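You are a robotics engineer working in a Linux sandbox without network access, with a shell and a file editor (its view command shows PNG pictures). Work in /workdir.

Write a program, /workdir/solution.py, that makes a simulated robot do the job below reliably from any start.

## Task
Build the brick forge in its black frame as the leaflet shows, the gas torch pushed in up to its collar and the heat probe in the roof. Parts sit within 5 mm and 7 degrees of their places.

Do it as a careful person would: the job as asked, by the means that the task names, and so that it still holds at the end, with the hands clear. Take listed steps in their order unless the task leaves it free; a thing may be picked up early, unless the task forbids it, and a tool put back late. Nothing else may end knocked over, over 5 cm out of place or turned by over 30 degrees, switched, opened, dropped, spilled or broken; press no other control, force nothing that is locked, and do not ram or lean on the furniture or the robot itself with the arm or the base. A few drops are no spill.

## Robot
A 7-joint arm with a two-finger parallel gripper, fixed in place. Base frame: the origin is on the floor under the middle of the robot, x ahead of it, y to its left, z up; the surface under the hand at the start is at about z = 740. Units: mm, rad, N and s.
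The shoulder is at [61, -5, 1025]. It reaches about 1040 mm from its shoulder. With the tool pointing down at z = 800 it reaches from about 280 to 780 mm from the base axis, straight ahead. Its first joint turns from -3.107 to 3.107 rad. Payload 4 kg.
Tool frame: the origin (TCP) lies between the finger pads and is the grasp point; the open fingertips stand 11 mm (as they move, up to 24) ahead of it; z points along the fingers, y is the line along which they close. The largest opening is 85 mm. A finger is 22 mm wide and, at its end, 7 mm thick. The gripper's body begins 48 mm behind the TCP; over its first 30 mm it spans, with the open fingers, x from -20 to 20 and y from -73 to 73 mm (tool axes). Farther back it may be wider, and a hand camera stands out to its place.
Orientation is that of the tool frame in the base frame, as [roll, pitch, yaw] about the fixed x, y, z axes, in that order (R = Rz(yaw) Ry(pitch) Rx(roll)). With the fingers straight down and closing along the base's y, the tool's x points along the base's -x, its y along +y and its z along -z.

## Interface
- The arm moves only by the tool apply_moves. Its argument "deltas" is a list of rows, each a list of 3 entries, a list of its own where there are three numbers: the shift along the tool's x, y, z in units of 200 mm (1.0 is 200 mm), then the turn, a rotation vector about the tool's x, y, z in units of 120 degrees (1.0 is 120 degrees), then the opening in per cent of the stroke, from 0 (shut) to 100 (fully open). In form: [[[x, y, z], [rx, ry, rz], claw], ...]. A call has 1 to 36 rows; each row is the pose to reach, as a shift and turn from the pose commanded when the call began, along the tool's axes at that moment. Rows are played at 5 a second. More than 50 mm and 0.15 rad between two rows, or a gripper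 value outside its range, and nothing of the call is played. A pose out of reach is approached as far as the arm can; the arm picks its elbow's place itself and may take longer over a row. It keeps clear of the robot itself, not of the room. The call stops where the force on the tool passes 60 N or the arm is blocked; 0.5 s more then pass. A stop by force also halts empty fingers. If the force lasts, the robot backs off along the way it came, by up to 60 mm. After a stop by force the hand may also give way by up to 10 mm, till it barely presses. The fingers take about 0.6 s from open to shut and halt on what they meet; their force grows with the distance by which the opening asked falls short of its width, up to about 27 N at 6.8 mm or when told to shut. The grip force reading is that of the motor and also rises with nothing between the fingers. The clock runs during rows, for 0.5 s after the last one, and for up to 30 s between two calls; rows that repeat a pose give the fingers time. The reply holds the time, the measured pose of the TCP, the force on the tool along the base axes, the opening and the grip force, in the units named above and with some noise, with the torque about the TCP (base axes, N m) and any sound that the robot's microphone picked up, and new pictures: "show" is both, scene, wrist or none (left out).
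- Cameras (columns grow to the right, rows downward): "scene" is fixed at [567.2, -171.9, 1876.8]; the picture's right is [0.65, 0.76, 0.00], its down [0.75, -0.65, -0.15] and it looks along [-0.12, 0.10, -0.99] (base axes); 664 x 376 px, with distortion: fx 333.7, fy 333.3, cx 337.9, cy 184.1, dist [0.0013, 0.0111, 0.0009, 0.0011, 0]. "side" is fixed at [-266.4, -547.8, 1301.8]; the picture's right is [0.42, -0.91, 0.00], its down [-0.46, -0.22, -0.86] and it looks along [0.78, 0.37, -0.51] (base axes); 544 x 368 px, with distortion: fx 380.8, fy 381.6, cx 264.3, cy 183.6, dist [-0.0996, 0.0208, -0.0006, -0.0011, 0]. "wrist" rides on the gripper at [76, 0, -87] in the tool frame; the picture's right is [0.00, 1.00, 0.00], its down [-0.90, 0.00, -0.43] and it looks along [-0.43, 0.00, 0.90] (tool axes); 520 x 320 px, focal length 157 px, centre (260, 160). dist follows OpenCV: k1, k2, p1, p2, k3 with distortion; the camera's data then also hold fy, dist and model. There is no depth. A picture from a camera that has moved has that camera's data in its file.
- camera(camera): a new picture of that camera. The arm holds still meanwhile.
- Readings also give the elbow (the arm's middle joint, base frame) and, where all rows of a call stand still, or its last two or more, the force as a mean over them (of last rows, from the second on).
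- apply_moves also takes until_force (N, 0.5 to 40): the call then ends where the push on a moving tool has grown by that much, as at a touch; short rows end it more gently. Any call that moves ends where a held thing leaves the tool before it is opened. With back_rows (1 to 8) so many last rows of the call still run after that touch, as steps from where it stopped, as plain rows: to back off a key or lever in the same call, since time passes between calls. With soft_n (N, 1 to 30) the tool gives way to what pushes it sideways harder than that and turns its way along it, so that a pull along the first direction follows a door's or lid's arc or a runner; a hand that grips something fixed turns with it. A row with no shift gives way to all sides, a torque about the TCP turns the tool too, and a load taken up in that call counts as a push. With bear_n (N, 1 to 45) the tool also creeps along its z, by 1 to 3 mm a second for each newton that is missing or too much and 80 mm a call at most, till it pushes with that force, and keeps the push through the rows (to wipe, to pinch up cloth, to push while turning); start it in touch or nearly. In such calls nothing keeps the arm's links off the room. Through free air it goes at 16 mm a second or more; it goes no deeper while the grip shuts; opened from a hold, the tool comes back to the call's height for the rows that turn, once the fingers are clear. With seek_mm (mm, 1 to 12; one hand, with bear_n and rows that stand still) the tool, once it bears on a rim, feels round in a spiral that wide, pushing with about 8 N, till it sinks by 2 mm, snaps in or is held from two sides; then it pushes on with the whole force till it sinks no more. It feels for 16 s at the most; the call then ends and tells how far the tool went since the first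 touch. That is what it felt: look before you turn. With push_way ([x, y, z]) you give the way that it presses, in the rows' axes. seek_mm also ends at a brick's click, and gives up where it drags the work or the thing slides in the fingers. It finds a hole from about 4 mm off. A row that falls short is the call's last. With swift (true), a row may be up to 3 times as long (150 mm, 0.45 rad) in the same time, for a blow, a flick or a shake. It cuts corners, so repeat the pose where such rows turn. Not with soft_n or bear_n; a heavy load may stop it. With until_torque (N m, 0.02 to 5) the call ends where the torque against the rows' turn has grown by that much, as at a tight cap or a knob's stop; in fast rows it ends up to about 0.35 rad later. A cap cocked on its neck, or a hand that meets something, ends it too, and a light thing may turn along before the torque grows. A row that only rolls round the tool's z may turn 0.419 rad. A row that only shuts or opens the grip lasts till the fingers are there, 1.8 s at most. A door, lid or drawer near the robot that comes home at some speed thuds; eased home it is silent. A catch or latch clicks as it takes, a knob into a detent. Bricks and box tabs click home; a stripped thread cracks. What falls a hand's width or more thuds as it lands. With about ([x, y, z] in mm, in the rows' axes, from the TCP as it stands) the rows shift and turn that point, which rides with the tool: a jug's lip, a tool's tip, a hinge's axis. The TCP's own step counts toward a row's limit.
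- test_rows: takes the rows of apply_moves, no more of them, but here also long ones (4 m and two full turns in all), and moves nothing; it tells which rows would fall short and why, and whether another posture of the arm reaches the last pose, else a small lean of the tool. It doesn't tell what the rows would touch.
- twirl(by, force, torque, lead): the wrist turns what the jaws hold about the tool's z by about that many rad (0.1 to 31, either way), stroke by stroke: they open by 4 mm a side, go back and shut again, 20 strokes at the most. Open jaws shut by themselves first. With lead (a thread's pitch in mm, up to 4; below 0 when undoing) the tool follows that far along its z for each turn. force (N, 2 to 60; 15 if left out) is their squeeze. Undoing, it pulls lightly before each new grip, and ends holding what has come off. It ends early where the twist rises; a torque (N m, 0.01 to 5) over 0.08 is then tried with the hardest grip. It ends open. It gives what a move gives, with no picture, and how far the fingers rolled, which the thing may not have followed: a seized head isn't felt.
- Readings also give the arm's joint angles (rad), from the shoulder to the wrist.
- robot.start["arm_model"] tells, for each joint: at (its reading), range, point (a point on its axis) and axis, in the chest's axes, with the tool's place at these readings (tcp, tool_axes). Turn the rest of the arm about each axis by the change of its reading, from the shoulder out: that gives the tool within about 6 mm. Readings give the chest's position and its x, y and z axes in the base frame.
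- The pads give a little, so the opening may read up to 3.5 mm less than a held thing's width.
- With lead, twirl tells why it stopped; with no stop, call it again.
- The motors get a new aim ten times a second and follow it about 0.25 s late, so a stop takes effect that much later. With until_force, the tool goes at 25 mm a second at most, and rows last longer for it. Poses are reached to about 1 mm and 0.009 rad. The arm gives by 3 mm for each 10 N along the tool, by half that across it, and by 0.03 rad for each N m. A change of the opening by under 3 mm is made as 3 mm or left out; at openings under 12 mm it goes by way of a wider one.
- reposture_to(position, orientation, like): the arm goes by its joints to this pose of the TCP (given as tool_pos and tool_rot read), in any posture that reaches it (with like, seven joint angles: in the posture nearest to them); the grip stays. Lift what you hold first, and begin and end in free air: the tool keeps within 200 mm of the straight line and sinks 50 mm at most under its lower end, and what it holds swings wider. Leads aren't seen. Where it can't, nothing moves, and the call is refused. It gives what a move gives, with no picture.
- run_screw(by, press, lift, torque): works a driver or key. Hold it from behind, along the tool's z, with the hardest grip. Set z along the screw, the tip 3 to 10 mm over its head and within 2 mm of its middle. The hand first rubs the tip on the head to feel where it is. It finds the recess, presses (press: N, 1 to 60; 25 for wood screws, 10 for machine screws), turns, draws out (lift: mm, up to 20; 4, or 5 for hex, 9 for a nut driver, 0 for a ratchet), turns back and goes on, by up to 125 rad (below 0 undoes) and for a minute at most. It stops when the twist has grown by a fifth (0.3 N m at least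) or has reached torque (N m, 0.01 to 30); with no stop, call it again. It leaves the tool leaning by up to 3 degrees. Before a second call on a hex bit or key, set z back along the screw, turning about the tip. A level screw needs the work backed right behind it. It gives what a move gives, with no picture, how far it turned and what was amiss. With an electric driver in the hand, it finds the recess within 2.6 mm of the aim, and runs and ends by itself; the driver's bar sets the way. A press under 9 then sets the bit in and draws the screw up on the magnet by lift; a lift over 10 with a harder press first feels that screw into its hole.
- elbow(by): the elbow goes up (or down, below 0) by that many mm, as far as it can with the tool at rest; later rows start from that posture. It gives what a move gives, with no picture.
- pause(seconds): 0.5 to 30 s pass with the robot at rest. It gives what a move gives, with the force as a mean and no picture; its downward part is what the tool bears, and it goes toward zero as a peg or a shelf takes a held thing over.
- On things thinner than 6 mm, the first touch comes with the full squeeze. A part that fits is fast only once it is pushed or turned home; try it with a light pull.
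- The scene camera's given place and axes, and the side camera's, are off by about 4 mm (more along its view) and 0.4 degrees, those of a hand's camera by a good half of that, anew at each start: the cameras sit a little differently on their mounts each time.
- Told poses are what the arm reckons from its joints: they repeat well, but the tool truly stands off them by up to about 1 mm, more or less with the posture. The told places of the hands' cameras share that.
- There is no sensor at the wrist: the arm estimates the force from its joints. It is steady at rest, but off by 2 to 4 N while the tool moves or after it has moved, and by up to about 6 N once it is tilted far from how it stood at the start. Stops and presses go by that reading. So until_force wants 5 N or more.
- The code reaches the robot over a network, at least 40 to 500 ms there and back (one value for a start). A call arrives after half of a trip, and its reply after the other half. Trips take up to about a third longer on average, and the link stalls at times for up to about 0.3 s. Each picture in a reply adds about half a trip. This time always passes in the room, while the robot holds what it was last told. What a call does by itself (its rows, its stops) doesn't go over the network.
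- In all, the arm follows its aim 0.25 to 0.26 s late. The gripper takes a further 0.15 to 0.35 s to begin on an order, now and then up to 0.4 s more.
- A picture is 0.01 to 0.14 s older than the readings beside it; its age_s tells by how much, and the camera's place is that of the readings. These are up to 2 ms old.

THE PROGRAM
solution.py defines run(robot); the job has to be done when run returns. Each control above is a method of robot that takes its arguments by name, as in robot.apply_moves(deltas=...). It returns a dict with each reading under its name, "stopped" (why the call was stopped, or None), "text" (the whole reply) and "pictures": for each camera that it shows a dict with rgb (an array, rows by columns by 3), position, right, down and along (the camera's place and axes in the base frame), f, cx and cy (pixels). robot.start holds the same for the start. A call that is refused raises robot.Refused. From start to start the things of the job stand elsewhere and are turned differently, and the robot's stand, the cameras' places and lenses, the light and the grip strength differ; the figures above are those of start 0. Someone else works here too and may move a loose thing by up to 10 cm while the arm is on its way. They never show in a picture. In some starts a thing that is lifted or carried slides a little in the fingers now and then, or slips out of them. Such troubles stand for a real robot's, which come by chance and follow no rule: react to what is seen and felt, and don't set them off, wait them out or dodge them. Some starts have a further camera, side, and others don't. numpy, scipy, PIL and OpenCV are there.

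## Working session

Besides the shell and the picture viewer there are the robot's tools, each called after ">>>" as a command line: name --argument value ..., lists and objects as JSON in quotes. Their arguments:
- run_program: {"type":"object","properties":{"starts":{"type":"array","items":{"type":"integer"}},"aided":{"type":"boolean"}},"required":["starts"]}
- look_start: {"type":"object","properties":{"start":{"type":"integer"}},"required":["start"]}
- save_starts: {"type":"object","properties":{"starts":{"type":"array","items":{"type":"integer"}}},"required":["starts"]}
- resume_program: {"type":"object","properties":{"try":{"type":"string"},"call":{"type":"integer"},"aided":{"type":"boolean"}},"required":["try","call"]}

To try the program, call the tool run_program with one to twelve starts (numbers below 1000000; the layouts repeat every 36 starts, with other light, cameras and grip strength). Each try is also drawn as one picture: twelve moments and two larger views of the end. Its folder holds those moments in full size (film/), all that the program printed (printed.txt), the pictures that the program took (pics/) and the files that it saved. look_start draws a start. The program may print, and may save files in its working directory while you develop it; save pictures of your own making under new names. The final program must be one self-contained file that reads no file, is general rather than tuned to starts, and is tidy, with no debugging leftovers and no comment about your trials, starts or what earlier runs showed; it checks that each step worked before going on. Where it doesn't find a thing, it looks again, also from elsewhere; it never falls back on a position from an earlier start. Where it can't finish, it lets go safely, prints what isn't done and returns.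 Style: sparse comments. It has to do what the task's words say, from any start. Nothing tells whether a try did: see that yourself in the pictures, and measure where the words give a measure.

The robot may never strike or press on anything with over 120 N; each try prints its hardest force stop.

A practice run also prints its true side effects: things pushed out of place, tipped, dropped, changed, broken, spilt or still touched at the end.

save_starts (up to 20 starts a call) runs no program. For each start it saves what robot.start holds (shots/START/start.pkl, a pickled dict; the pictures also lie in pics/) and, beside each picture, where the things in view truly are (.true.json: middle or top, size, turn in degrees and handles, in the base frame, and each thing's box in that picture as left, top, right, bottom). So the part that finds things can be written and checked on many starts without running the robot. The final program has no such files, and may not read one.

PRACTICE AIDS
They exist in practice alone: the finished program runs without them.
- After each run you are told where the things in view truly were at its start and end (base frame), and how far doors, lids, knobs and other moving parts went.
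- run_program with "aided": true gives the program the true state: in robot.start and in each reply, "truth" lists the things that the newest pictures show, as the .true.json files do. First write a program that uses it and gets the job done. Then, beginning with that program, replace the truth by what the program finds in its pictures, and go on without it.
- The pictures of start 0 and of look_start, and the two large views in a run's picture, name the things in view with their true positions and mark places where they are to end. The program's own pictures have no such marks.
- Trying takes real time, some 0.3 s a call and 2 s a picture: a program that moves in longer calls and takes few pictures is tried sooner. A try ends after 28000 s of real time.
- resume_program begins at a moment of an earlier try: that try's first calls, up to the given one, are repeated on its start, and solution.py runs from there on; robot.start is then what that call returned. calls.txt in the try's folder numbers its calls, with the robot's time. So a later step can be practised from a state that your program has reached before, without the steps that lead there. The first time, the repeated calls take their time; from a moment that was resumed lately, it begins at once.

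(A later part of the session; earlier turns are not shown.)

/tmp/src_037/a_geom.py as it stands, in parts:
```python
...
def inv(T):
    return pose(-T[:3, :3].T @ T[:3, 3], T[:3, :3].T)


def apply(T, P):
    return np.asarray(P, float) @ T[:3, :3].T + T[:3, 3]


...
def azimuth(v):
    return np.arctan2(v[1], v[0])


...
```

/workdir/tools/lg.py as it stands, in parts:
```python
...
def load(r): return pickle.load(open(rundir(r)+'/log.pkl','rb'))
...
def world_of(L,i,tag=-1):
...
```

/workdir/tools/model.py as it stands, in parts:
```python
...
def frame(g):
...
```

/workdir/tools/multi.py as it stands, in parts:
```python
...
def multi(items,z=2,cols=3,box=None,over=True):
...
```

View /workdir/runs/039_start186/film.png

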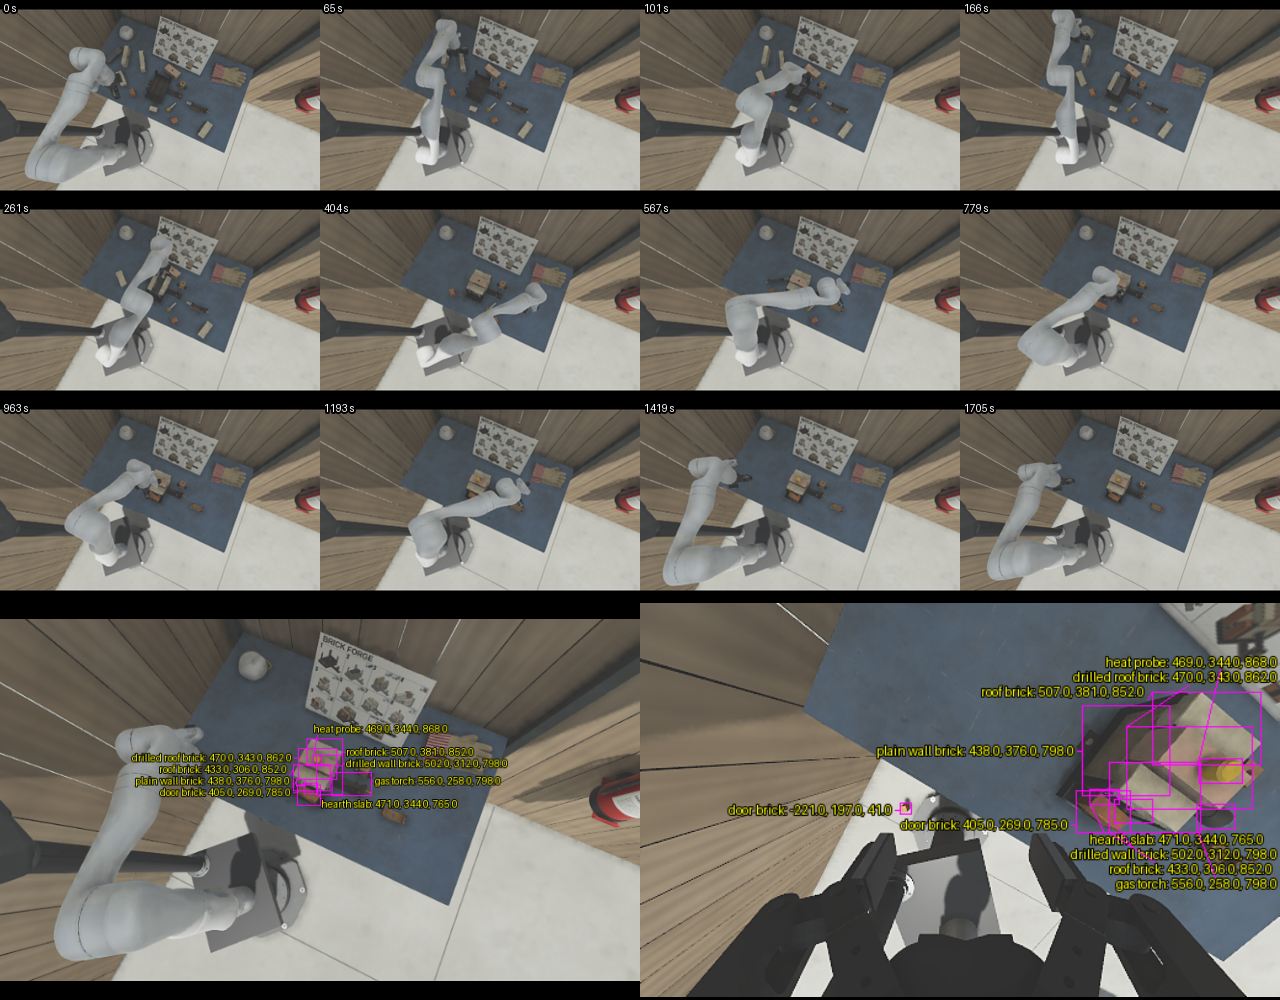

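```bash
cd /workdir; ls runs/039_start186 runs/039_start186/film; cat src/f_arm.py src/d_kin.py; cat tools/lg.py; cat tools/multi.py
```

```text
runs/039_start186:
calls.txt
dev.txt
film
film.png
frame.pkl
log.pkl
offs.txt
pics
printed.txt
solution.py

runs/039_start186/film:
00_0s.png
01_65s.png
02_101s.png
03_166s.png
04_261s.png
05_404s.png
06_567s.png
07_779s.png
08_963s.png
09_1193s.png
10_1419s.png
11_1705s.png


# ---------------------------------------------------------------- moving

class Arm:
    def __init__(self, robot):
        self.robot, self.state = robot, robot.start
        self.kin = Kinematics(robot.start)
        self.aim, self.rests = self.T, 0
        self.jaws = 85.0
        self.camera = Camera()
        self.lens = inv(self.T) @ View(robot.start["pictures"]["wrist"], self.camera).told

    @property
    def T(self):
        return pose(self.state["tool_pos"], Rotation.from_euler("xyz", self.state["tool_rot"]).as_matrix())

    @property
    def opening(self):
        return float(np.clip(self.state["opening"], 0, 85))

    @property
    def in_posture(self):
        q = self.kin.joints(self.T)
        return q is not None and np.abs(q - self.state["joint angles"]).max() < 0.6

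    def play(self, poses, jaws=None, **options):
        """Plays the poses as rows; tells whether the arm got to the last one."""
        self.jaws = self.jaws if jaws is None else float(np.clip(jaws, 0, 85))
        for i in range(0, len(poses), 36):
            steps = [inv(self.aim) @ T for T in poses[i:i + 36]]
            rows = [[(D[:3, 3] / 200).tolist(), (rotvec(D[:3, :3]) / np.radians(120)).tolist(), self.jaws / 0.85]
                    for D in steps]
            self.state = self.robot.apply_moves(deltas=rows, **options)
            self.aim = poses[i:i + 36][-1]
            far, angle = apart(self.aim, self.T)
            if self.state["stopped"] or far > 10 or angle > 0.06:
                self.aim, self.rests = self.T, 0
                return False
        return True

    def reckon(self):
        """A stop leaves the commanded pose unknown; the readings in free air since then tell it on average."""
        self.rests = min(self.rests + 1, 10)
        turn, shift = rotvec(self.T[:3, :3] @ self.aim[:3, :3].T), (self.T - self.aim)[:3, 3]
        self.aim = shifted(turned(self.aim, turn / self.rests), shift / self.rests)

    def cruise(self, poses, jaws=None):
        """Plays a long way in stretches, and raises the elbow again wherever it has swung out to the side."""
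        for stretch in np.array_split(poses, -(-len(poses) // 12)):
            if not self.play(list(stretch), jaws):
                return False
            self.reckon()
            q, elbow = self.kin.joints(self.T), self.state["elbow"] - self.kin.shoulder
            if q is not None and abs(elbow @ heading(q[0] + np.pi / 2)) > 70:
                self.state = self.robot.elbow(by=max(0, self.kin.upper * np.cos(q[1]) - elbow[2]) + 15)
        return True

    def follow(self, poses, jaws=None, **options):
        return self.play(through(self.aim, poses), jaws, **options)

    def grip(self, jaws):
        self.play([self.aim], jaws)

    def aimed(self, eye, z, x):
        """The tool's pose with the axes z and x that puts the camera at eye."""
        T = facing(eye, z, x)
        return shifted(T, -T[:3, :3] @ self.lens[:3, 3])

    def look(self):
        """A picture is a little older than its readings, so the arm comes to rest first."""
        self.state = self.robot.pause(seconds=0.5)
        return View(self.robot.camera(camera="wrist")["pictures"]["wrist"], self.camera, self.T, self.opening)

    def reposture(self, T):
        angles = Rotation.from_matrix(T[:3, :3]).as_euler("xyz")
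        self.state = self.robot.reposture_to(position=T[:3, 3].tolist(), orientation=angles.tolist(),
                                             like=self.kin.joints(T).tolist())
        self.aim, self.rests = self.T, 0


# ---------------------------------------------------------------- the arm's reach

class Kinematics:
    """The arm with its elbow up, in the upright plane through shoulder and wrist."""

    def __init__(self, start):
        model = start["arm_model"]
        points = np.array(model["point"]) + start["chest position"]
        self.shoulder = np.r_[points[0, :2], points[1, 2]]
        self.upper = np.linalg.norm(points[3] - points[1])
        self.fore = np.linalg.norm(points[5] - points[3])
        self.tool = np.linalg.norm(np.array(model["tcp"]) - model["point"][5])
        self.limits = np.array(model["range"])

    def joints(self, T):
        z = T[:3, 2]
        w = T[:3, 3] - self.tool * z - self.shoulder
        far = np.linalg.norm(w)
        c = (far ** 2 - self.upper ** 2 - self.fore ** 2) / (2 * self.upper * self.fore)
        if abs(c) > 1 or np.hypot(w[0], w[1]) < 150:
            return None
        q1, q4 = azimuth(w), np.arccos(c)
        q2 = np.arccos(w[2] / far) - np.arctan2(self.fore * np.sin(q4), self.upper + self.fore * c)
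        left, fore = heading(q1 + np.pi / 2), np.sin(q2 + q4) * heading(q1) + np.cos(q2 + q4) * EZ
        hinge = unit(np.cross(fore, z))
        q5 = np.arctan2(-np.dot(np.cross(left, hinge), fore), np.dot(left, hinge))
        x = np.cross(z, hinge)
        q7 = np.arctan2(-np.dot(np.cross(x, T[:3, 0]), z), np.dot(x, T[:3, 0]))
        return np.array([q1, q2, 0, q4, q5, np.arccos(np.clip(np.dot(fore, z), -1, 1)), q7])

    def pose(self, q):
        out, left = heading(q[0]), heading(q[0] + np.pi / 2)
        upper, fore = (np.sin(a) * out + np.cos(a) * EZ for a in (q[1], q[1] + q[3]))
        hinge = rot(-fore * q[4]) @ left
        z = rot(hinge * q[5]) @ fore
        x = rot(-z * q[6]) @ np.cross(z, hinge)
        return facing(self.shoulder + self.upper * upper + self.fore * fore + self.tool * z, z, x)

    def ease(self, T):
        """How far, in rad, the pose keeps from joint limits and from stretched postures; below 0 it is out of reach."""
        q = self.joints(T)
        if q is None:
            return -1.0
        return min((q - self.limits[:, 0]).min() - 0.1, (self.limits[:, 1] - q).min() - 0.1,
                   q[3] - 0.25, q[5] - 0.2, 2.2 - abs(q[4]))

    def within(self, T):
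        """The pose, drawn toward the shoulder as far as the arm's length demands."""
        w = T[:3, 3] - self.tool * T[:3, 2] - self.shoulder
        allowed = np.sqrt(max(((self.upper + self.fore) * 0.989) ** 2 - w[2] ** 2, 0))
        return shifted(T, -heading(azimuth(w)) * max(0, np.hypot(w[0], w[1]) - allowed))

    def sweep(self, A, B):
        """Rows from A to B along which the joints turn evenly."""
        qa, qb = self.joints(A), self.joints(B)
        if qa is None or qb is None or (apart(A, B)[0] < 90 and apart(A, B)[1] < 0.4):
            return between(A, B)
        shares = np.linspace(0, 1, 41)
        fine = [self.pose(qa + (qb - qa) * f) for f in shares]
        s = np.cumsum([0] + [max(np.divide(apart(a, b), (44, 0.13))) for a, b in zip(fine, fine[1:])])
        n = int(np.ceil(s[-1]))
        return [self.pose(qa + (qb - qa) * f) for f in np.interp(np.arange(1, n + 1) / n * s[-1], s, shares)]
from sv import *
ALL={s.name:s for s in (FRAME,HOLDER,CRADLE,LEAFLET,HEARTH,WALL,BACK,ROOF,CROWN,DOOR,TORCH,PROBE)}
def rundir(r): return (glob.glob(f'/workdir/runs/{r}') or sorted(glob.glob(f'/workdir/runs/{r}*')))[-1] if not str(r).startswith('/') else r
def load(r): return pickle.load(open(rundir(r)+'/log.pkl','rb'))
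def state(L,i,tag=-1):
    p=L[i]; notes=p['notes']
    k=i
    while not notes and k>0: k-=1; notes=L[k]['notes']
    n=notes[tag] if isinstance(tag,int) else [x for x in notes if x['tag']==tag][-1]
    cam=Camera(); cam.mount[:]=n['mount']; cam.table=n['table']
    v=View(p,cam,p['tool'],p['opening'])
    things=[Thing(ALL.get(a) or Shape('clutter',Boxes([0,0,h[2]],h)),T.copy()) for a,T,h in n['things']]
    return v,things,n
def sheet(r,idx,z=1.5,cols=2,out='/tmp/s.png',over=True,box=None):
    L=load(r); ims=[]
    for i in idx:
        tag=-1
        if isinstance(i,tuple): i,tag=i
        v,things,n=state(L,i,tag)
        im=overlay(v,[t for t in things if t.name!='clutter'] if over else [],z); im=np.uint8(255*(im/255)**0.8)
        if box: im=im[int(box[1]*z):int(box[3]*z),int(box[0]*z):int(box[2]*z)].copy()
        cv2.putText(im,f'{i} {n["tag"]}',(4,16),0,0.55,(0,255,0),1); ims.append(im)
    while len(ims)%cols: ims.append(0*ims[0])
    save(out,np.vstack([np.hstack(ims[k:k+cols]) for k in range(0,len(ims),cols)]))
if __name__=='__main__':
    sheet(sys.argv[1],eval(sys.argv[2]),*map(eval,sys.argv[3:]))
def world_of(L,i,tag=-1):
    v,things,n=state(L,i,tag)
    st=pickle.load(open(sorted(glob.glob('/workdir/shots/*/start.pkl'))[0],'rb'))
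    w=World(Kinematics(st),*n['board']); w.frame=things[0]
    for t in things[1:]:
        s=next((s for s in STEPS if s.shape is t.shape and s not in w.placed and s.seated(w,t,1.5)),None)
        if s and things.index(t)!=n['held']: w.placed[s]=t
        else: (w.loose if t.shape in PARTS else w.fixed).append(t)
    return w,v,(things[n['held']] if n['held'] else None),n
from lg import *
def multi(items,z=2,cols=3,box=None,over=True):
    ims=[]
    for r,i,*tag in items:
        L=load(r); v,things,n=state(L,i,tag[0] if tag else -1)
        im=overlay(v,[t for t in things if t.name!='clutter'] if over else [],z); im=np.uint8(255*(im/255)**0.8)
        if box: im=im[int(box[1]*z):int(box[3]*z),int(box[0]*z):int(box[2]*z)].copy()
        cv2.putText(im,f'{r} {i} {n["tag"]}',(4,16),0,0.5,(0,255,0),1); ims.append(im)
    while len(ims)%cols: ims.append(0*ims[0])
    save('/tmp/s.png',np.vstack([np.hstack(ims[k:k+cols]) for k in range(0,len(ims),cols)]))
```

```bash
cd /workdir/tools; grep -n "^" ../runs/039_start186/calls.txt | awk -F: '$1>0' | sed -n 1,3p | cut -c1-300; cat dev.py | head -150
```

```text
1:1 6.8 s reposture_to
2:2 7.8 s apply_moves
3:3 8.9 s pause


# ---- dev logging
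import pickle, time, traceback
ELBOW=False; _OFFS=[]; _LOG=[]; _LINES=[]; _t0=time.time(); _job=[None]; _truth=[None]; _w=[0]
def _say(*a):
    _LINES.append(' '.join(str(x) for x in a))
    open('dev.txt','w').write('\n'.join(_LINES)+'\n')
def _r(v,n=1): return str(np.round(np.asarray(v,float),n).tolist()).replace(' ','')
def _wrap(cls,name,after=None,before=None):
    f=getattr(cls,name)
    def g(self,*a,**k):
        c=before(self,*a,**k) if before else None
        r=f(self,*a,**k)
        if after: after(self,r,c,*a,**k)
        return r
    setattr(cls,name,g)
def _look(self):
    self.state=self.robot.pause(seconds=0.5)
    r=self.robot.camera(camera='wrist'); p=r['pictures']['wrist']; _truth[0]=r.get('truth')
    v=View(p,self.camera,self.T,self.opening); v.index=len(_LOG)
    _LOG.append(dict(p,tool=self.T,opening=self.opening,truth=r.get('truth'),notes=[]))
    return v
Arm.look=_look
def _note(view,tag):
    j=_job[0]; w=j.world
    _LOG[view.index]['notes'].append(dict(tag=tag,mount=j.arm.camera.mount.copy(),table=j.arm.camera.table.copy(),things=[(t.name,t.T.copy(),t.shape.boxes.h[0]) for t in w.things],held=j.held and w.things.index(j.held),G=j.G,width=j.width,board=(w.table,w.half)))
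def _vs(thing):
    tr=_truth[0]
    if isinstance(tr,dict): tr=tr.get('things')
    if not tr: return ''
    c=[t for t in tr if thing.name in t['name']]
    if not c: return ''
    t=min(c,key=lambda t:np.linalg.norm(thing.at-t['centre']))
    return 'vs truth '+_r(thing.at-t['centre'])+f" tilt {t.get('tilt')}"
def _play(self,r,c,poses,jaws=None,**o):
    s=self.state; D=inv(poses[-1])@self.T
    q=self.kin.joints(self.T); dq=0 if q is None else np.abs(q-s['joint angles']).max()
    lat=0 if q is None else (s['elbow']-self.kin.shoulder)@heading(q[0]+np.pi/2)
    _OFFS.append(f"t{s['time_s']:.0f} play {len(poses)} {'held' if _job[0].held else ''} {list(o.values()) or ''} off {_r(self.T[:3,3]-poses[-1][:3,3])} {_r(1000*rotvec(D[:3,:3]),0)} at {_r(self.T[:3,3],0)} q6 {s['joint angles'][5]:.2f} {'' if r else 'SHORT'}")
    if ELBOW and len(poses)>3: _say(f"   t{s['time_s']:.0f} rows {len(poses)} lat {lat:.0f} dq {dq:.2f} off {_r(self.T[:3,3]-poses[-1][:3,3])}")
    if s['stopped'] or not r or (jaws==0 and _job[0].held is None and abs(s['opening']-_w[0])>1.5) or abs(np.array(s['ft_force'])).max()>6: _say(f"   t{s['time_s']:.0f} play {len(poses)} jaws {self.jaws:.0f}/{s['opening']:.1f} {list(o.values()) or ''} off {_r(self.T[:3,3]-poses[-1][:3,3])} {_r(1000*rotvec(D[:3,:3]),0)} F {_r(s['ft_force'],0)}",(s['stopped'] or '')[:60],[l for l in s['text'].split('\n') if 'sound' in l.lower() or 'heard' in l.lower()] or '')
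_wrap(Arm,'play',_play)
def _held(self,r,c,view,*a):
    D=inv(c)@self.G; _note(view,'held'); t=self.held
    _say(f'  #{view.index} held {t.name} shift {_r(D[:3,3])} turn {_r(1000*rotvec(D[:3,:3]),0)} support {support(t,[view],self.world.things):.2f}',_vs(t),'in frame',_r(apply(inv(self.world.frame.T),t.at)))
_wrap(Job,'see_held',_held,lambda self,view,*a:(_note(view,'pre-held'),self.G.copy())[1])
_wrap(Job,'see_forge',lambda self,r,c,view:(_note(view,'forge'),_say(f'  #{view.index} forge {_r((inv(c)@self.world.frame.T)[:3,3],2)} {1000*rotvec((inv(c)@self.world.frame.T)[:3,:3])[2]:.1f}')),lambda self,view:self.world.frame.T.copy())
_wrap(Job,'confirm',lambda self,r,c,t,view:(_note(view,'confirm'),_say(f'  #{view.index} confirm {t.name} {_r(t.at)} moved {_r(t.at-c[:3,3])} support {support(t,[view],self.world.things):.2f} colour {agreement(t,[view],self.world.things):.2f}',_vs(t))),lambda self,t,view:(_note(view,'pre-confirm'),t.T.copy())[1])
def _stays(thing,views,scene,f=stays):
    r=f(thing,views,scene)
    if not r: _say('  NOT STAYING',thing.name,_r(thing.at,0),f'{support(thing,views,scene):.2f} {agreement(thing,views,scene):.2f}')
    return r
stays=_stays
_wrap(Finder,'anywhere',lambda self,r,c,shape:_say('  ANYWHERE',shape.name,*[(_r(t.at,0),_r(t.T[2,:3],2),round(support(t,self.views,self.known),2),_vs(t)) for t in r]))
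_wrap(Job,'check_placed',lambda self,r,c,views:([_note(v,'placed') for v in views],_say('PLACED',*[f'{support(t,views,self.world.things):.2f}' for t in self.world.placed.values()])))
def _stock(self,r,c,views):
    for v in views: _note(v,'stock')
    _say('STOCK',r,len(self.world.loose),[t.name[:5] for t in self.world.fixed],'holes',*[_r([t.hole[0]/max(t.hole[1],.01),t.hole[1]],2) for t in self.world.loose if t.shape is WALL],'crown',*[_r([hole_signs(t,a,6,views,self.world.things) for a in (0,2)],2) for t in self.world.loose if t.shape is CROWN])
_wrap(Job,'take_stock',_stock)
_wrap(Job,'take',None,lambda self,t,g,s:_w.__setitem__(0,g.width))
_wrap(Job,'measure_frame',lambda self,r,c,views:([_note(v,'frame') for v in r],_say('FRAME',_r(self.world.frame.at),_r(np.degrees(azimuth(self.world.frame.T[:3,0])),2),'moved',_r(self.world.frame.at-c),'mount',_r(self.arm.camera.mount*[1,1,1,1000,1000,1000]))),lambda self,views:self.world.frame.at.copy())
_wrap(Job,'carry_out',None,lambda self,m:_say('PUSH',m.thing.name,_r(m.down[-1][:3,3]),_r(m.end[:3,3]),_r(m.end[:3,2],2)) if isinstance(m,Push) else _say(f"MOVE {m[0].name} -> {m[2].name if m[2] else 'aside'} cost {m[1].cost:.1f} width {m[1].width} open {m[1].opening} G {_r(m[1].G[:3,3],0)} z {_r(m[1].T[:3,2],2)} real {time.time()-_t0:.0f}"))
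def _err(self,r,c,world,thing):
    if np.abs(r).max()>40: return
    if _job[0].held is None: _note(type('V',(),dict(index=len(_LOG)-1)),'accept')
    _say(f'  #{len(_LOG)-1} ERROR {self.name} mean {_r(r.mean(0))} max {_r(np.abs(r).max(0))}',_vs(thing))
_wrap(Step,'error',_err)
_init=Trouble.__init__
def _tr(self,*a): _say('TROUBLE',*a); Exception.__init__(self,*a)
Trouble.__init__=_tr
def _setup(self,r,c,robot):
    _job[0]=self; f=robot.elbow
    def elbow(by):
        a=self.arm.T; r=f(by=by); self.arm.state=r; q=self.kin.joints(self.arm.T)
        _OFFS.append(f"t{r['time_s']:.0f} ELBOW {by:.0f} off {_r(self.arm.T[:3,3]-self.arm.aim[:3,3])}")
        if ELBOW: _say(f"   t{r['time_s']:.0f} ELBOW by {by:.0f} lat {(r['elbow']-self.kin.shoulder)@heading(q[0]+np.pi/2):.0f} moved {_r(self.arm.T[:3,3]-a[:3,3])}",r['stopped'] or '',r['text'][:100].replace('\n',' '))
        return r
    robot.elbow=elbow
_wrap(Job,'__init__',_setup)
def _traced(name):
    f=getattr(Job,name)
    def g(self):
        try: return f(self)
        except Trouble: raise
        except Exception: _say(traceback.format_exc()); raise
    setattr(Job,name,g)
_traced('build'); _traced('withdraw')
_run=run
def run(robot):
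    try: _run(robot)
    except Exception: _say(traceback.format_exc()); raise
    finally:
        _say(f'END real {time.time()-_t0:.0f}')
        open('offs.txt','w').write('\n'.join(_OFFS)+'\n')
        pickle.dump(_LOG,open('log.pkl','wb'))
        w=_job[0].world
        if w is not None: pickle.dump(w.frame.T,open('frame.pkl','wb'))
```

```bash
cd /workdir/tools; cat > /tmp/t1.py <<'E'
from lg import *
L=load('039_start186')
w,v,held,n=world_of(L,112)
print(w.table[:3,3], azimuth(w.table[:3,0]), w.half)
print('frame in table',apply(inv(w.table),w.frame.at))
print('held',apply(inv(w.table),held.at),'shoulder',apply(inv(w.table),w.kin.shoulder))
for i in range(108,116): print(i, apply(inv(w.table),L[i]['tool'][:3,3]).round(), L[i]['tool'][:3,2].round(2))
E
python3 - < /tmp/t1.py; grep -n "t8[2-4][0-9] " ../runs/039_start186/offs.txt | head -30
```

```text
[556.50006104 400.49990845 740.        ] 0.7853981633974483 [345.77520752 593.96966553]
frame in table [-1.02222451e+02  2.09101683e+01  8.66155580e-02]
held [-295.5832666    81.63052861  115.07480247] shoulder [-634.20405047   67.95306957  284.7       ]
108 [-159.  -34.  289.] [ 0.34  0.23 -0.91]
109 [-297. -282.  290.] [ 0.41 -0.   -0.91]
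110 [-292.  183.  120.] [ 0.49 -0.52 -0.7 ]
111 [-295.   89.   30.] [ 0.49 -0.52 -0.7 ]
112 [-295.   90.  130.] [ 0.49 -0.52 -0.7 ]
113 [-239.  204.  213.] [-0. -0. -1.]
114 [-221.  230.  213.] [ 0. -0. -1.]
115 [-252.  236.  212.] [ 0. -0. -1.]
237:t821 play 10  [8] off [0.3,-0.5,-0.4] [-1.0,1.0,3.0] at [285.0,255.0,770.0] q6 1.07 
238:t823 play 1   off [0.3,-0.5,-0.2] [-3.0,1.0,3.0] at [285.0,255.0,770.0] q6 1.07 
239:t827 play 8 held  off [0.1,0.0,0.1] [-3.0,1.0,3.0] at [285.0,256.0,871.0] q6 1.26 
240:t834 play 9 held  off [-0.0,-0.0,-0.3] [-3.0,-2.0,-3.0] at [248.0,311.0,933.0] q6 1.60 
241:t835 play 9 held  off [-3.2,-58.6,-19.4] [193.0,-209.0,439.0] at [230.0,389.0,937.0] q6 1.72 SHORT
242:t837 play 1   off [0.3,-0.1,-0.5] [-1.0,1.0,2.0] at [230.0,389.0,936.0] q6 1.72 
243:t839 play 4  [15] off [-0.1,-0.7,0.7] [-1.0,1.0,2.0] at [230.0,389.0,983.0] q6 1.83 
244:t843 play 12   off [-0.0,-0.2,-0.3] [0.0,4.0,-0.0] at [235.0,387.0,967.0] q6 1.54 
245:t846 play 11   off [-0.2,0.2,0.6] [-2.0,-3.0,1.0] at [240.0,382.0,958.0] q6 1.28 
246:t848 play 11   off [0.7,0.1,0.1] [-2.0,0.0,-2.0] at [243.0,376.0,953.0] q6 1.06 
```

```bash
cd /workdir; cat src/b_models.py; cat src/a_geom.py
```

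```text
# ---------------------------------------------------------------- shapes

class Shape:
    """A rigid shape made of boxes, or one turned about its x axis and given as (x, radius) pairs."""

    def __init__(self, name, boxes=None, profile=None, colour=None, marks=(), rests=(), outline_only=False):
        self.name, self.colour, self.marks, self.rests, self.outline_only = name, colour, marks, rests, outline_only
        self.profile = None if profile is None else np.array(profile, float)
        self.is_round = profile is not None
        self.chamfer = 1.5 if rests else 0.0
        if profile is None:
            self.boxes = boxes
            self.edges = box_edges(boxes)
            return
        spans = []
        for (a, ra), (b, rb) in zip(profile, profile[1:]):
            cuts = np.linspace(0, 1, 2 + int(abs(rb - ra) // 4))
            for f, g in zip(cuts, cuts[1:]) if b > a else ():
                r = max(ra + f * (rb - ra), ra + g * (rb - ra))
                spans.append((a + f * (b - a), a + g * (b - a), -r, r, -r, r))
        square = Boxes.spans(spans)
        slim = Boxes(square.c, square.h * [1, 0.97, 0.5])
        self.boxes = Boxes.join(slim.at(pose(R=rot(EX * k * np.pi / 4))) for k in range(4))

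    def inside(self, P):
        x, r = self.profile.T
        return np.hypot(P[..., 1], P[..., 2]) < np.interp(P[..., 0], x + 1e-6 * np.arange(len(x)), r, 0, 0) - 0.25

    def end_on(self, eye):
        """Whether the eye looks along a long shape, so that its end hides the rest."""
        if self.is_round:
            return unit(eye - EX * self.profile[0, 0] * 0.8)[0] < -0.92
        half = self.boxes.h[0]
        return half.max() > 50 and np.delete(np.abs(eye) - half, half.argmax()).max() < 20

    def hides(self, eye, P):
        if not self.is_round:
            return self.boxes.grown(-0.15).hide(eye, P)
        steps = np.r_[0.7:10:0.7, 10:90:2.0]
        return self.inside(P[:, None] + unit(eye - P)[:, None] * steps[:, None]).any(1)

    def contour(self, eye, up):
        """The edge points that an eye, given in the shape's axes, sees; their directions and outward normals."""
        if not self.is_round:
            P, D, N1, N2 = self.edges
            a, b = ((unit(eye - P) * N).sum(1) for N in (N1, N2))
            keep = (np.maximum(a, b) > 0.05) & ((a * b < 0) | (not self.outline_only))
            # A chamfer shows its outer rim in the outline, and its shaded rim between two faces.
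            share = np.where(a * b < 0, np.abs(a) > np.abs(b), 0.5 + (N1 - N2) @ up / 2).clip(0, 1)[:, None]
            cut, N = self.chamfer * (share * N1 + (1 - share) * N2), N1 + N2
        else:
            P, D, N = self.round_contour(eye)
            keep, cut = np.ones(len(P), bool), 0
        keep[keep] = ~self.hides(eye, P[keep])
        P, D, N = (P - cut)[keep], D[keep], N[keep]
        across = unit(np.cross(D, eye - P))
        N = across * np.sign((across * N).sum(1, keepdims=True))
        if self.outline_only:
            keep = ~self.boxes.hide(eye, eye + 3 * (P + 2.0 * N - eye))
            P, D, N = P[keep], D[keep], N[keep]
        return P, D, N

    def round_contour(self, eye):
        rows = []
        off, bearing = max(np.hypot(eye[1], eye[2]), 1e-6), np.arctan2(eye[2], eye[1])
        for (a, ra), (b, rb) in zip(self.profile, self.profile[1:]):
            if b - a >= 4:
                slope, n = (rb - ra) / (b - a), int((b - a) // 3)
                for x in a + (np.arange(n) + 0.5) * (b - a) / n:
                    r = ra + slope * (x - a)
                    c = (r + slope * (eye[0] - x)) / off
                    for phi in (bearing + np.arccos(c), bearing - np.arccos(c)) if abs(c) < 1 else ():
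                        out = np.array([0, np.cos(phi), np.sin(phi)])
                        rows.append([EX * x + r * out, unit(EX + slope * out), out - slope * EX])
        for before, (x, r), after in zip(self.profile, self.profile[1:], self.profile[2:]):
            u, v = unit((x, r) - before), unit(after - (x, r))
            if u[0] * v[1] - u[1] * v[0] < -0.3:
                for phi in np.linspace(0, 2 * np.pi, max(8, int(2 * r)), endpoint=False):
                    out = np.array([0, np.cos(phi), np.sin(phi)])
                    p, n1, n2 = EX * x + r * out, u[0] * out - u[1] * EX, v[0] * out - v[1] * EX
                    if np.dot(eye - p, n1) * np.dot(eye - p, n2) < 0:
                        rows.append([p, np.cross(EX, out), n1 + n2])
        return np.array(rows).reshape(-1, 3, 3).transpose(1, 0, 2)


def brick(name, size, colour):
    half = np.array(size) / 2
    turns = [rot(w * np.pi / 2) for w in (0 * EX, EX, EY, 2 * EX, -EX, -EY)]
    rests = [pose(EZ * (np.abs(R[2]) @ half), R) for R in turns]
    return Shape(name, Boxes([0, 0, 0], half), colour=colour, rests=rests)


def mirrored(rows):
    return [r for x0, x1, y0, y1, z0, z1 in rows for r in ((x0, x1, y0, y1, z0, z1), (x0, x1, -y1, -y0, z0, z1))]


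EYE = (76, 0, -87)


def fingertip(opening):
    """How far the fingertips stand ahead of the TCP."""
    return np.sqrt(57.3 ** 2 - (opening / 2 - 5.5) ** 2) - 32.9


@functools.lru_cache(maxsize=None)
def hand(opening, camera=True):
    """The gripper, its camera and the wrist in the tool frame."""
    h, tip = opening / 2, fingertip(opening)
    root, joint = np.array([0, 13.2, -77.5]), np.array([0, h + 7.5, tip - 44.5])
    crank = np.array([0, 30.6, -83.5]) + rot(EX * (0.7 - np.arcsin((h - 5.5) / 57.3))) @ [0, 31.5, -3.75]
    heel = joint + [0, 18, -6.5]
    links = [(root, joint, 19.5, 6), (crank, heel, 13.5, 5.5), (heel, joint + [0, 0, 8], 13.5, 5.5),
             (crank, np.array([0, 30.6, -83.5]), 12, 7)]
    side = Boxes.join([Boxes((a + b) / 2, [wide, thick, np.linalg.norm(b - a) / 2 + 0.7 * thick],
                             facing(a, b - a, EX)[:3, :3]) for a, b, wide, thick in links]
                      + [Boxes.spans([(-11, 11, h, h + 7.5, tip - 20, tip), (-11, 11, h, h + 9, tip - 38, tip - 20)])])
    body = [(-37, 37, -20, 20, -90, -65.5), (-35, 35, -40, 40, -105, -72)]
    if camera:
        body += [(-38, 38, -44, 44, -150, -88), (36, 98, -23, 23, -125, -76), (-47, 47, -47, 47, -330, -145),
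                 (30, 85, -48, 48, -205, -145)]
    return Boxes.join([side, side.at(pose(R=rot(EZ * np.pi))), Boxes.spans(body)])


class Thing:
    def __init__(self, shape, T):
        self.shape, self.T, self.name = shape, T, shape.name
        self.hole = np.zeros(2)

    @property
    def boxes(self):
        return self.shape.boxes.at(self.T)

    @property
    def at(self):
        return self.T[:3, 3]


# The frame's axes: x toward its back, y away from the torch rest, origin on the table under the chamber's middle.
FLOOR, LEDGE, RIM, POST = 14.0, 19.5, 27.0, 110.0
CRADLED = 36.0
FRAME = Shape("frame", Boxes.spans(mirrored([
    (-117, 80, 61.5, 64.5, 0, RIM), (-77, 77, 28.3, 62, 0, LEDGE), (-115, -79, 16.5, 19.5, 0, 23.5),
    (63.5, 80, 61.5, 64.5, 0, POST), (77, 80, 49, 64.5, 0, POST),
    (-80, -63.5, 61.5, 64.5, 0, POST), (-80, -77, 49, 64.5, 0, POST)]) + [
    (-117, 80, -64.5, 64.5, 0, FLOOR), (77, 80, -64.5, 64.5, 0, 50), (-80, -77, -64.5, 64.5, 0, 23.5),
    (-117, -114, -64.5, 64.5, 0, RIM), (-20, 20, -185, 90, 0, 4.5), (-18, 18, -152, -144, 0, 47),
    (-18, -11.3, -152, -144, 0, 63), (11.3, 18, -152, -144, 0, 63)]), colour="iron", outline_only=True)
HOLDER = Shape("probe stand", Boxes.spans([(-18, 18, -18, 18, 0, 70), (-12, 12, -40, 40, 0, 3)]), colour="wood")
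CRADLE = Shape("torch stand", Boxes.spans(mirrored([
    (-17, 17, 36, 44, 0, 25), (-17, -12, 36, 44, 0, 44), (12, 17, 36, 44, 0, 44)]) + [(-17, 17, -44, 44, 0, 6)]),
    colour="wood")
LEAFLET = Shape("leaflet", Boxes([0, 0, 151], [1, 210, 151]).at(pose(R=rot(EY * 0.506))), outline_only=True)

HEARTH = brick("hearth slab", (152, 55, 22), "slate")
WALL = brick("wall brick", (152, 32, 76), "sand")
BACK = brick("back brick", (32, 54, 59.5), "sand")
ROOF = brick("roof brick", (48, 121, 32), "sand")
CROWN = brick("drilled roof brick", (52, 121, 52), "pink")
DOOR = brick("door brick", (32, 40, 82), "red")
# Both point along +x. Marks: a colour, where along the axis and how far beside it, and its weight.
TORCH = Shape("gas torch", profile=[
    (-90, 0), (-90, 4.8), (-75, 4.8), (-75, 7.5), (-68.5, 7.5), (-68.5, 20.5), (-61.2, 20.5), (-42, 10.5), (54, 10.5),
    (54, 16.6), (59.5, 16.6), (59.5, 12.5), (89, 12.5), (90, 11.5), (90, 0)], marks=[
    ("steel", (66, 75, 84), 0, 0.45), ("iron", range(-64, 50, 8), 0, 0.4), ("brass", (-85, -78), 0, 0.25),
    ("iron", range(-35, 50, 12), 22, -0.2)], rests=[pose(EZ * 18.7, rot(EY * 0.029))])
PROBE = Shape("heat probe", profile=[
    (-44.5, 0), (-44.5, 12), (-42, 14), (-26.5, 14), (-26.5, 9), (-19.5, 9), (-19.5, 5), (39.8, 5), (44.5, 1.5),
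    (44.5, 0)], marks=[("yellow", (-39, -31), 0, 0.5), ("steel", range(-12, 40, 7), 0, 0.5)],
    rests=[pose(EZ * 10.4, rot(EY * 0.135))])
PARTS = {WALL: 2, CROWN: 1, ROOF: 2, HEARTH: 1, DOOR: 2, BACK: 1, PROBE: 1, TORCH: 1}
"""Builds the brick forge: hearth, walls, back, roof, torch, probe, doors. Units: mm, rad, N."""
import collections
import functools
import itertools

import cv2
import numpy as np
from scipy import ndimage
from scipy.spatial.transform import Rotation

TABLE = 740.0
EX, EY, EZ = np.eye(3)


class Trouble(Exception):
    """A step did not go as planned."""


# ---------------------------------------------------------------- geometry

def unit(v):
    v = np.asarray(v, float)
    return v / np.maximum(np.linalg.norm(v, axis=-1, keepdims=True), 1e-9)


def rot(v):
    return cv2.Rodrigues(np.asarray(v, float))[0]


def rotvec(R):
    return Rotation.from_matrix(R).as_rotvec()


def pose(t=(0, 0, 0), R=None):
    T = np.eye(4)
    T[:3, 3] = t
    if R is not None:
        T[:3, :3] = R
    return T


def flat(x, y, yaw, z=0.0):
    return pose((x, y, TABLE + z), rot(EZ * yaw))


def inv(T):
    return pose(-T[:3, :3].T @ T[:3, 3], T[:3, :3].T)


def apply(T, P):
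    return np.asarray(P, float) @ T[:3, :3].T + T[:3, 3]


def shifted(T, d):
    return pose(T[:3, 3] + d, T[:3, :3])


def turned(T, w, about=None):
    about = T[:3, 3] if about is None else about
    R = rot(w)
    return pose(about + R @ (T[:3, 3] - about), R @ T[:3, :3])


def facing(t, z, x):
    """The pose at t whose z axis is z and whose x axis is as near to x as can be."""
    z = unit(z)
    x = unit(x - z * np.dot(x, z))
    return pose(t, np.column_stack([x, np.cross(z, x), z]))


def heading(angle):
    return np.array([np.cos(angle), np.sin(angle), 0.0])


def azimuth(v):
    return np.arctan2(v[1], v[0])


def apart(A, B):
    return np.linalg.norm(A[:3, 3] - B[:3, 3]), np.linalg.norm(rotvec(A[:3, :3].T @ B[:3, :3]))


def between(A, B, step=35.0, turn=0.12):
    far, angle = apart(A, B)
    n = max(1, int(np.ceil(max(far / step, angle / turn))))
    w = rotvec(B[:3, :3] @ A[:3, :3].T)
    return [shifted(turned(A, w * f), (B[:3, 3] - A[:3, 3]) * f) for f in np.arange(1, n + 1) / n]


def through(A, poses, step=35.0):
    return [T for a, b in zip([A, *poses], poses) for T in between(a, b, step)]


class Boxes:
    """A set of oriented boxes: centres, half sizes and axes."""

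    def __init__(self, c, h, R=None):
        self.c = np.asarray(c, float).reshape(-1, 3)
        self.h = np.asarray(h, float).reshape(-1, 3)
        self.R = np.tile(np.eye(3), (len(self.c), 1, 1)) if R is None else np.asarray(R, float).reshape(-1, 3, 3)

    @staticmethod
    def spans(rows):
        s = np.asarray(rows, float).reshape(-1, 3, 2)
        return Boxes(s.mean(2), np.abs(s[..., 1] - s[..., 0]) / 2)

    @staticmethod
    def join(sets):
        sets = list(sets) + [Boxes([], [])]
        return Boxes(*(np.concatenate([getattr(s, k) for s in sets]) for k in "chR"))

    def at(self, T):
        return Boxes(apply(T, self.c), self.h, T[:3, :3] @ self.R)

    def along(self, poses):
        return Boxes.join(self.at(T) for T in poses)

    def grown(self, d):
        return Boxes(self.c, np.maximum(self.h + d, 0.01), self.R)

    def pick(self, keep):
        return Boxes(self.c[keep], self.h[keep], self.R[keep])

    def corners(self):
        signs = np.array(list(itertools.product((-1, 1), repeat=3)))
        return self.c[:, None] + (signs * self.h[:, None]) @ self.R.transpose(0, 2, 1)

    def distance(self, P):
        local = (np.asarray(P, float).reshape(-1, 3) - self.c[:, None]) @ self.R
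        return np.linalg.norm(np.maximum(np.abs(local) - self.h[:, None], 0), axis=2).min(0, initial=1e9)

    def entry(self, eye, P):
        """How far along the way from the eye to each point, as a share of it, the first box begins."""
        o = (eye - self.c[:, None]) @ self.R
        d = (P - eye) @ self.R
        d = np.where(np.abs(d) < 1e-9, 1e-9, d)
        a, b = (-self.h[:, None] - o) / d, (self.h[:, None] - o) / d
        enter, leave = np.minimum(a, b).max(2), np.maximum(a, b).min(2)
        return np.where((enter < leave) & (leave > 0), enter, np.inf).min(0, initial=np.inf)

    def hide(self, eye, P):
        return self.entry(eye, P) < 1

    def gap(self, other, enough=25.0):
        """A lower bound of the distance to the other set, by separating axes; below 0 they overlap."""
        d = other.c[None] - self.c[:, None]
        reach = np.einsum("nij,nj->ni", np.abs(self.R), self.h)[:, None] \
            + np.einsum("nij,nj->ni", np.abs(other.R), other.h)[None]
        i, j = np.nonzero((np.abs(d) - reach).max(2) < enough)
        if not len(i):
            return enough
        A, B = self.R[i].transpose(0, 2, 1), other.R[j].transpose(0, 2, 1)
        cross = np.cross(A[:, :, None], B[:, None]).reshape(-1, 9, 3)
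        size = np.linalg.norm(cross, axis=2, keepdims=True)
        axes = np.concatenate([A, B, np.where(size > 1e-3, cross / np.maximum(size, 1e-3), A[:, :1])], 1)
        span = np.abs(axes @ self.R[i]) @ self.h[i][..., None] + np.abs(axes @ other.R[j]) @ other.h[j][..., None]
        return min(enough, (np.abs(axes @ d[i, j][..., None]) - span).max(1).min())


def box_edges(boxes, step=4.0):
    """Points along the convex edges of a union of boxes, with their direction and the normals of both faces."""
    rows = []
    for c, h, R in zip(boxes.c, boxes.h, boxes.R):
        for k in range(3):
            i, j = (k + 1) % 3, (k + 2) % 3
            n = int(2 * (h[k] - 1.5) / step)
            for si, sj, s in itertools.product((-1, 1), (-1, 1), (np.arange(n + 1) - n / 2) * step):
                if h[k] >= 3:
                    p = c + R[:, k] * s + si * h[i] * R[:, i] + sj * h[j] * R[:, j]
                    rows.append([p, R[:, k], si * R[:, i], sj * R[:, j]])
    P, D, N1, N2 = np.array(rows).transpose(1, 0, 2)
    convex = (boxes.distance(P + 0.6 * N1 - 0.3 * N2) > 0) & (boxes.distance(P + 0.6 * N2 - 0.3 * N1) > 0)
    return P[convex], D[convex], N1[convex], N2[convex]
```

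```bash
cd /workdir/tools; cat > /tmp/t1.py <<'E'
from multi import *
L=load('039_start186')
print(len(L))
for i in range(129,165):
    print(i,[n['tag'] for n in L[i]['notes']], end='; ')
w,v,held,n=world_of(L,160)
for t in w.loose: print(t.name, apply(inv(w.frame.T),t.at), (inv(w.frame.T)@t.T)[:3,:3].round(2))
multi([('039_start186',i) for i in (129,130,131,132)],z=1.6,cols=2)
E
python3 - < /tmp/t1.py
```

```text
233
129 ['placed', 'stock', 'stock']; 130 ['placed', 'stock', 'stock']; 131 ['placed', 'stock', 'stock']; 132 ['placed', 'stock', 'stock']; 133 ['placed', 'stock', 'stock']; 134 ['placed', 'stock', 'stock']; 135 ['placed', 'stock', 'stock']; 136 ['placed', 'stock', 'stock']; 137 ['stock']; 138 ['stock']; 139 ['stock']; 140 ['stock']; 141 ['stock']; 142 ['stock', 'stock']; 143 ['stock', 'stock']; 144 ['stock', 'stock']; 145 ['stock', 'stock']; 146 ['stock', 'stock']; 147 ['stock', 'stock']; 148 ['stock', 'stock']; 149 ['stock', 'stock']; 150 ['stock']; 151 ['stock']; 152 ['stock']; 153 ['stock']; 154 ['stock']; 155 ['stock', 'stock']; 156 ['stock', 'stock']; 157 ['stock', 'stock']; 158 ['stock', 'stock']; 159 ['stock', 'stock']; 160 ['stock', 'stock']; 161 ['stock', 'stock']; 162 ['stock', 'stock']; 163 ['stock']; 164 ['stock']; door brick [-98.52643873  -5.97256284  45.51715774] [[ 0.99 -0.05  0.11]
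 [-0.11  0.01  0.99]
 [-0.05 -1.    0.01]]
```

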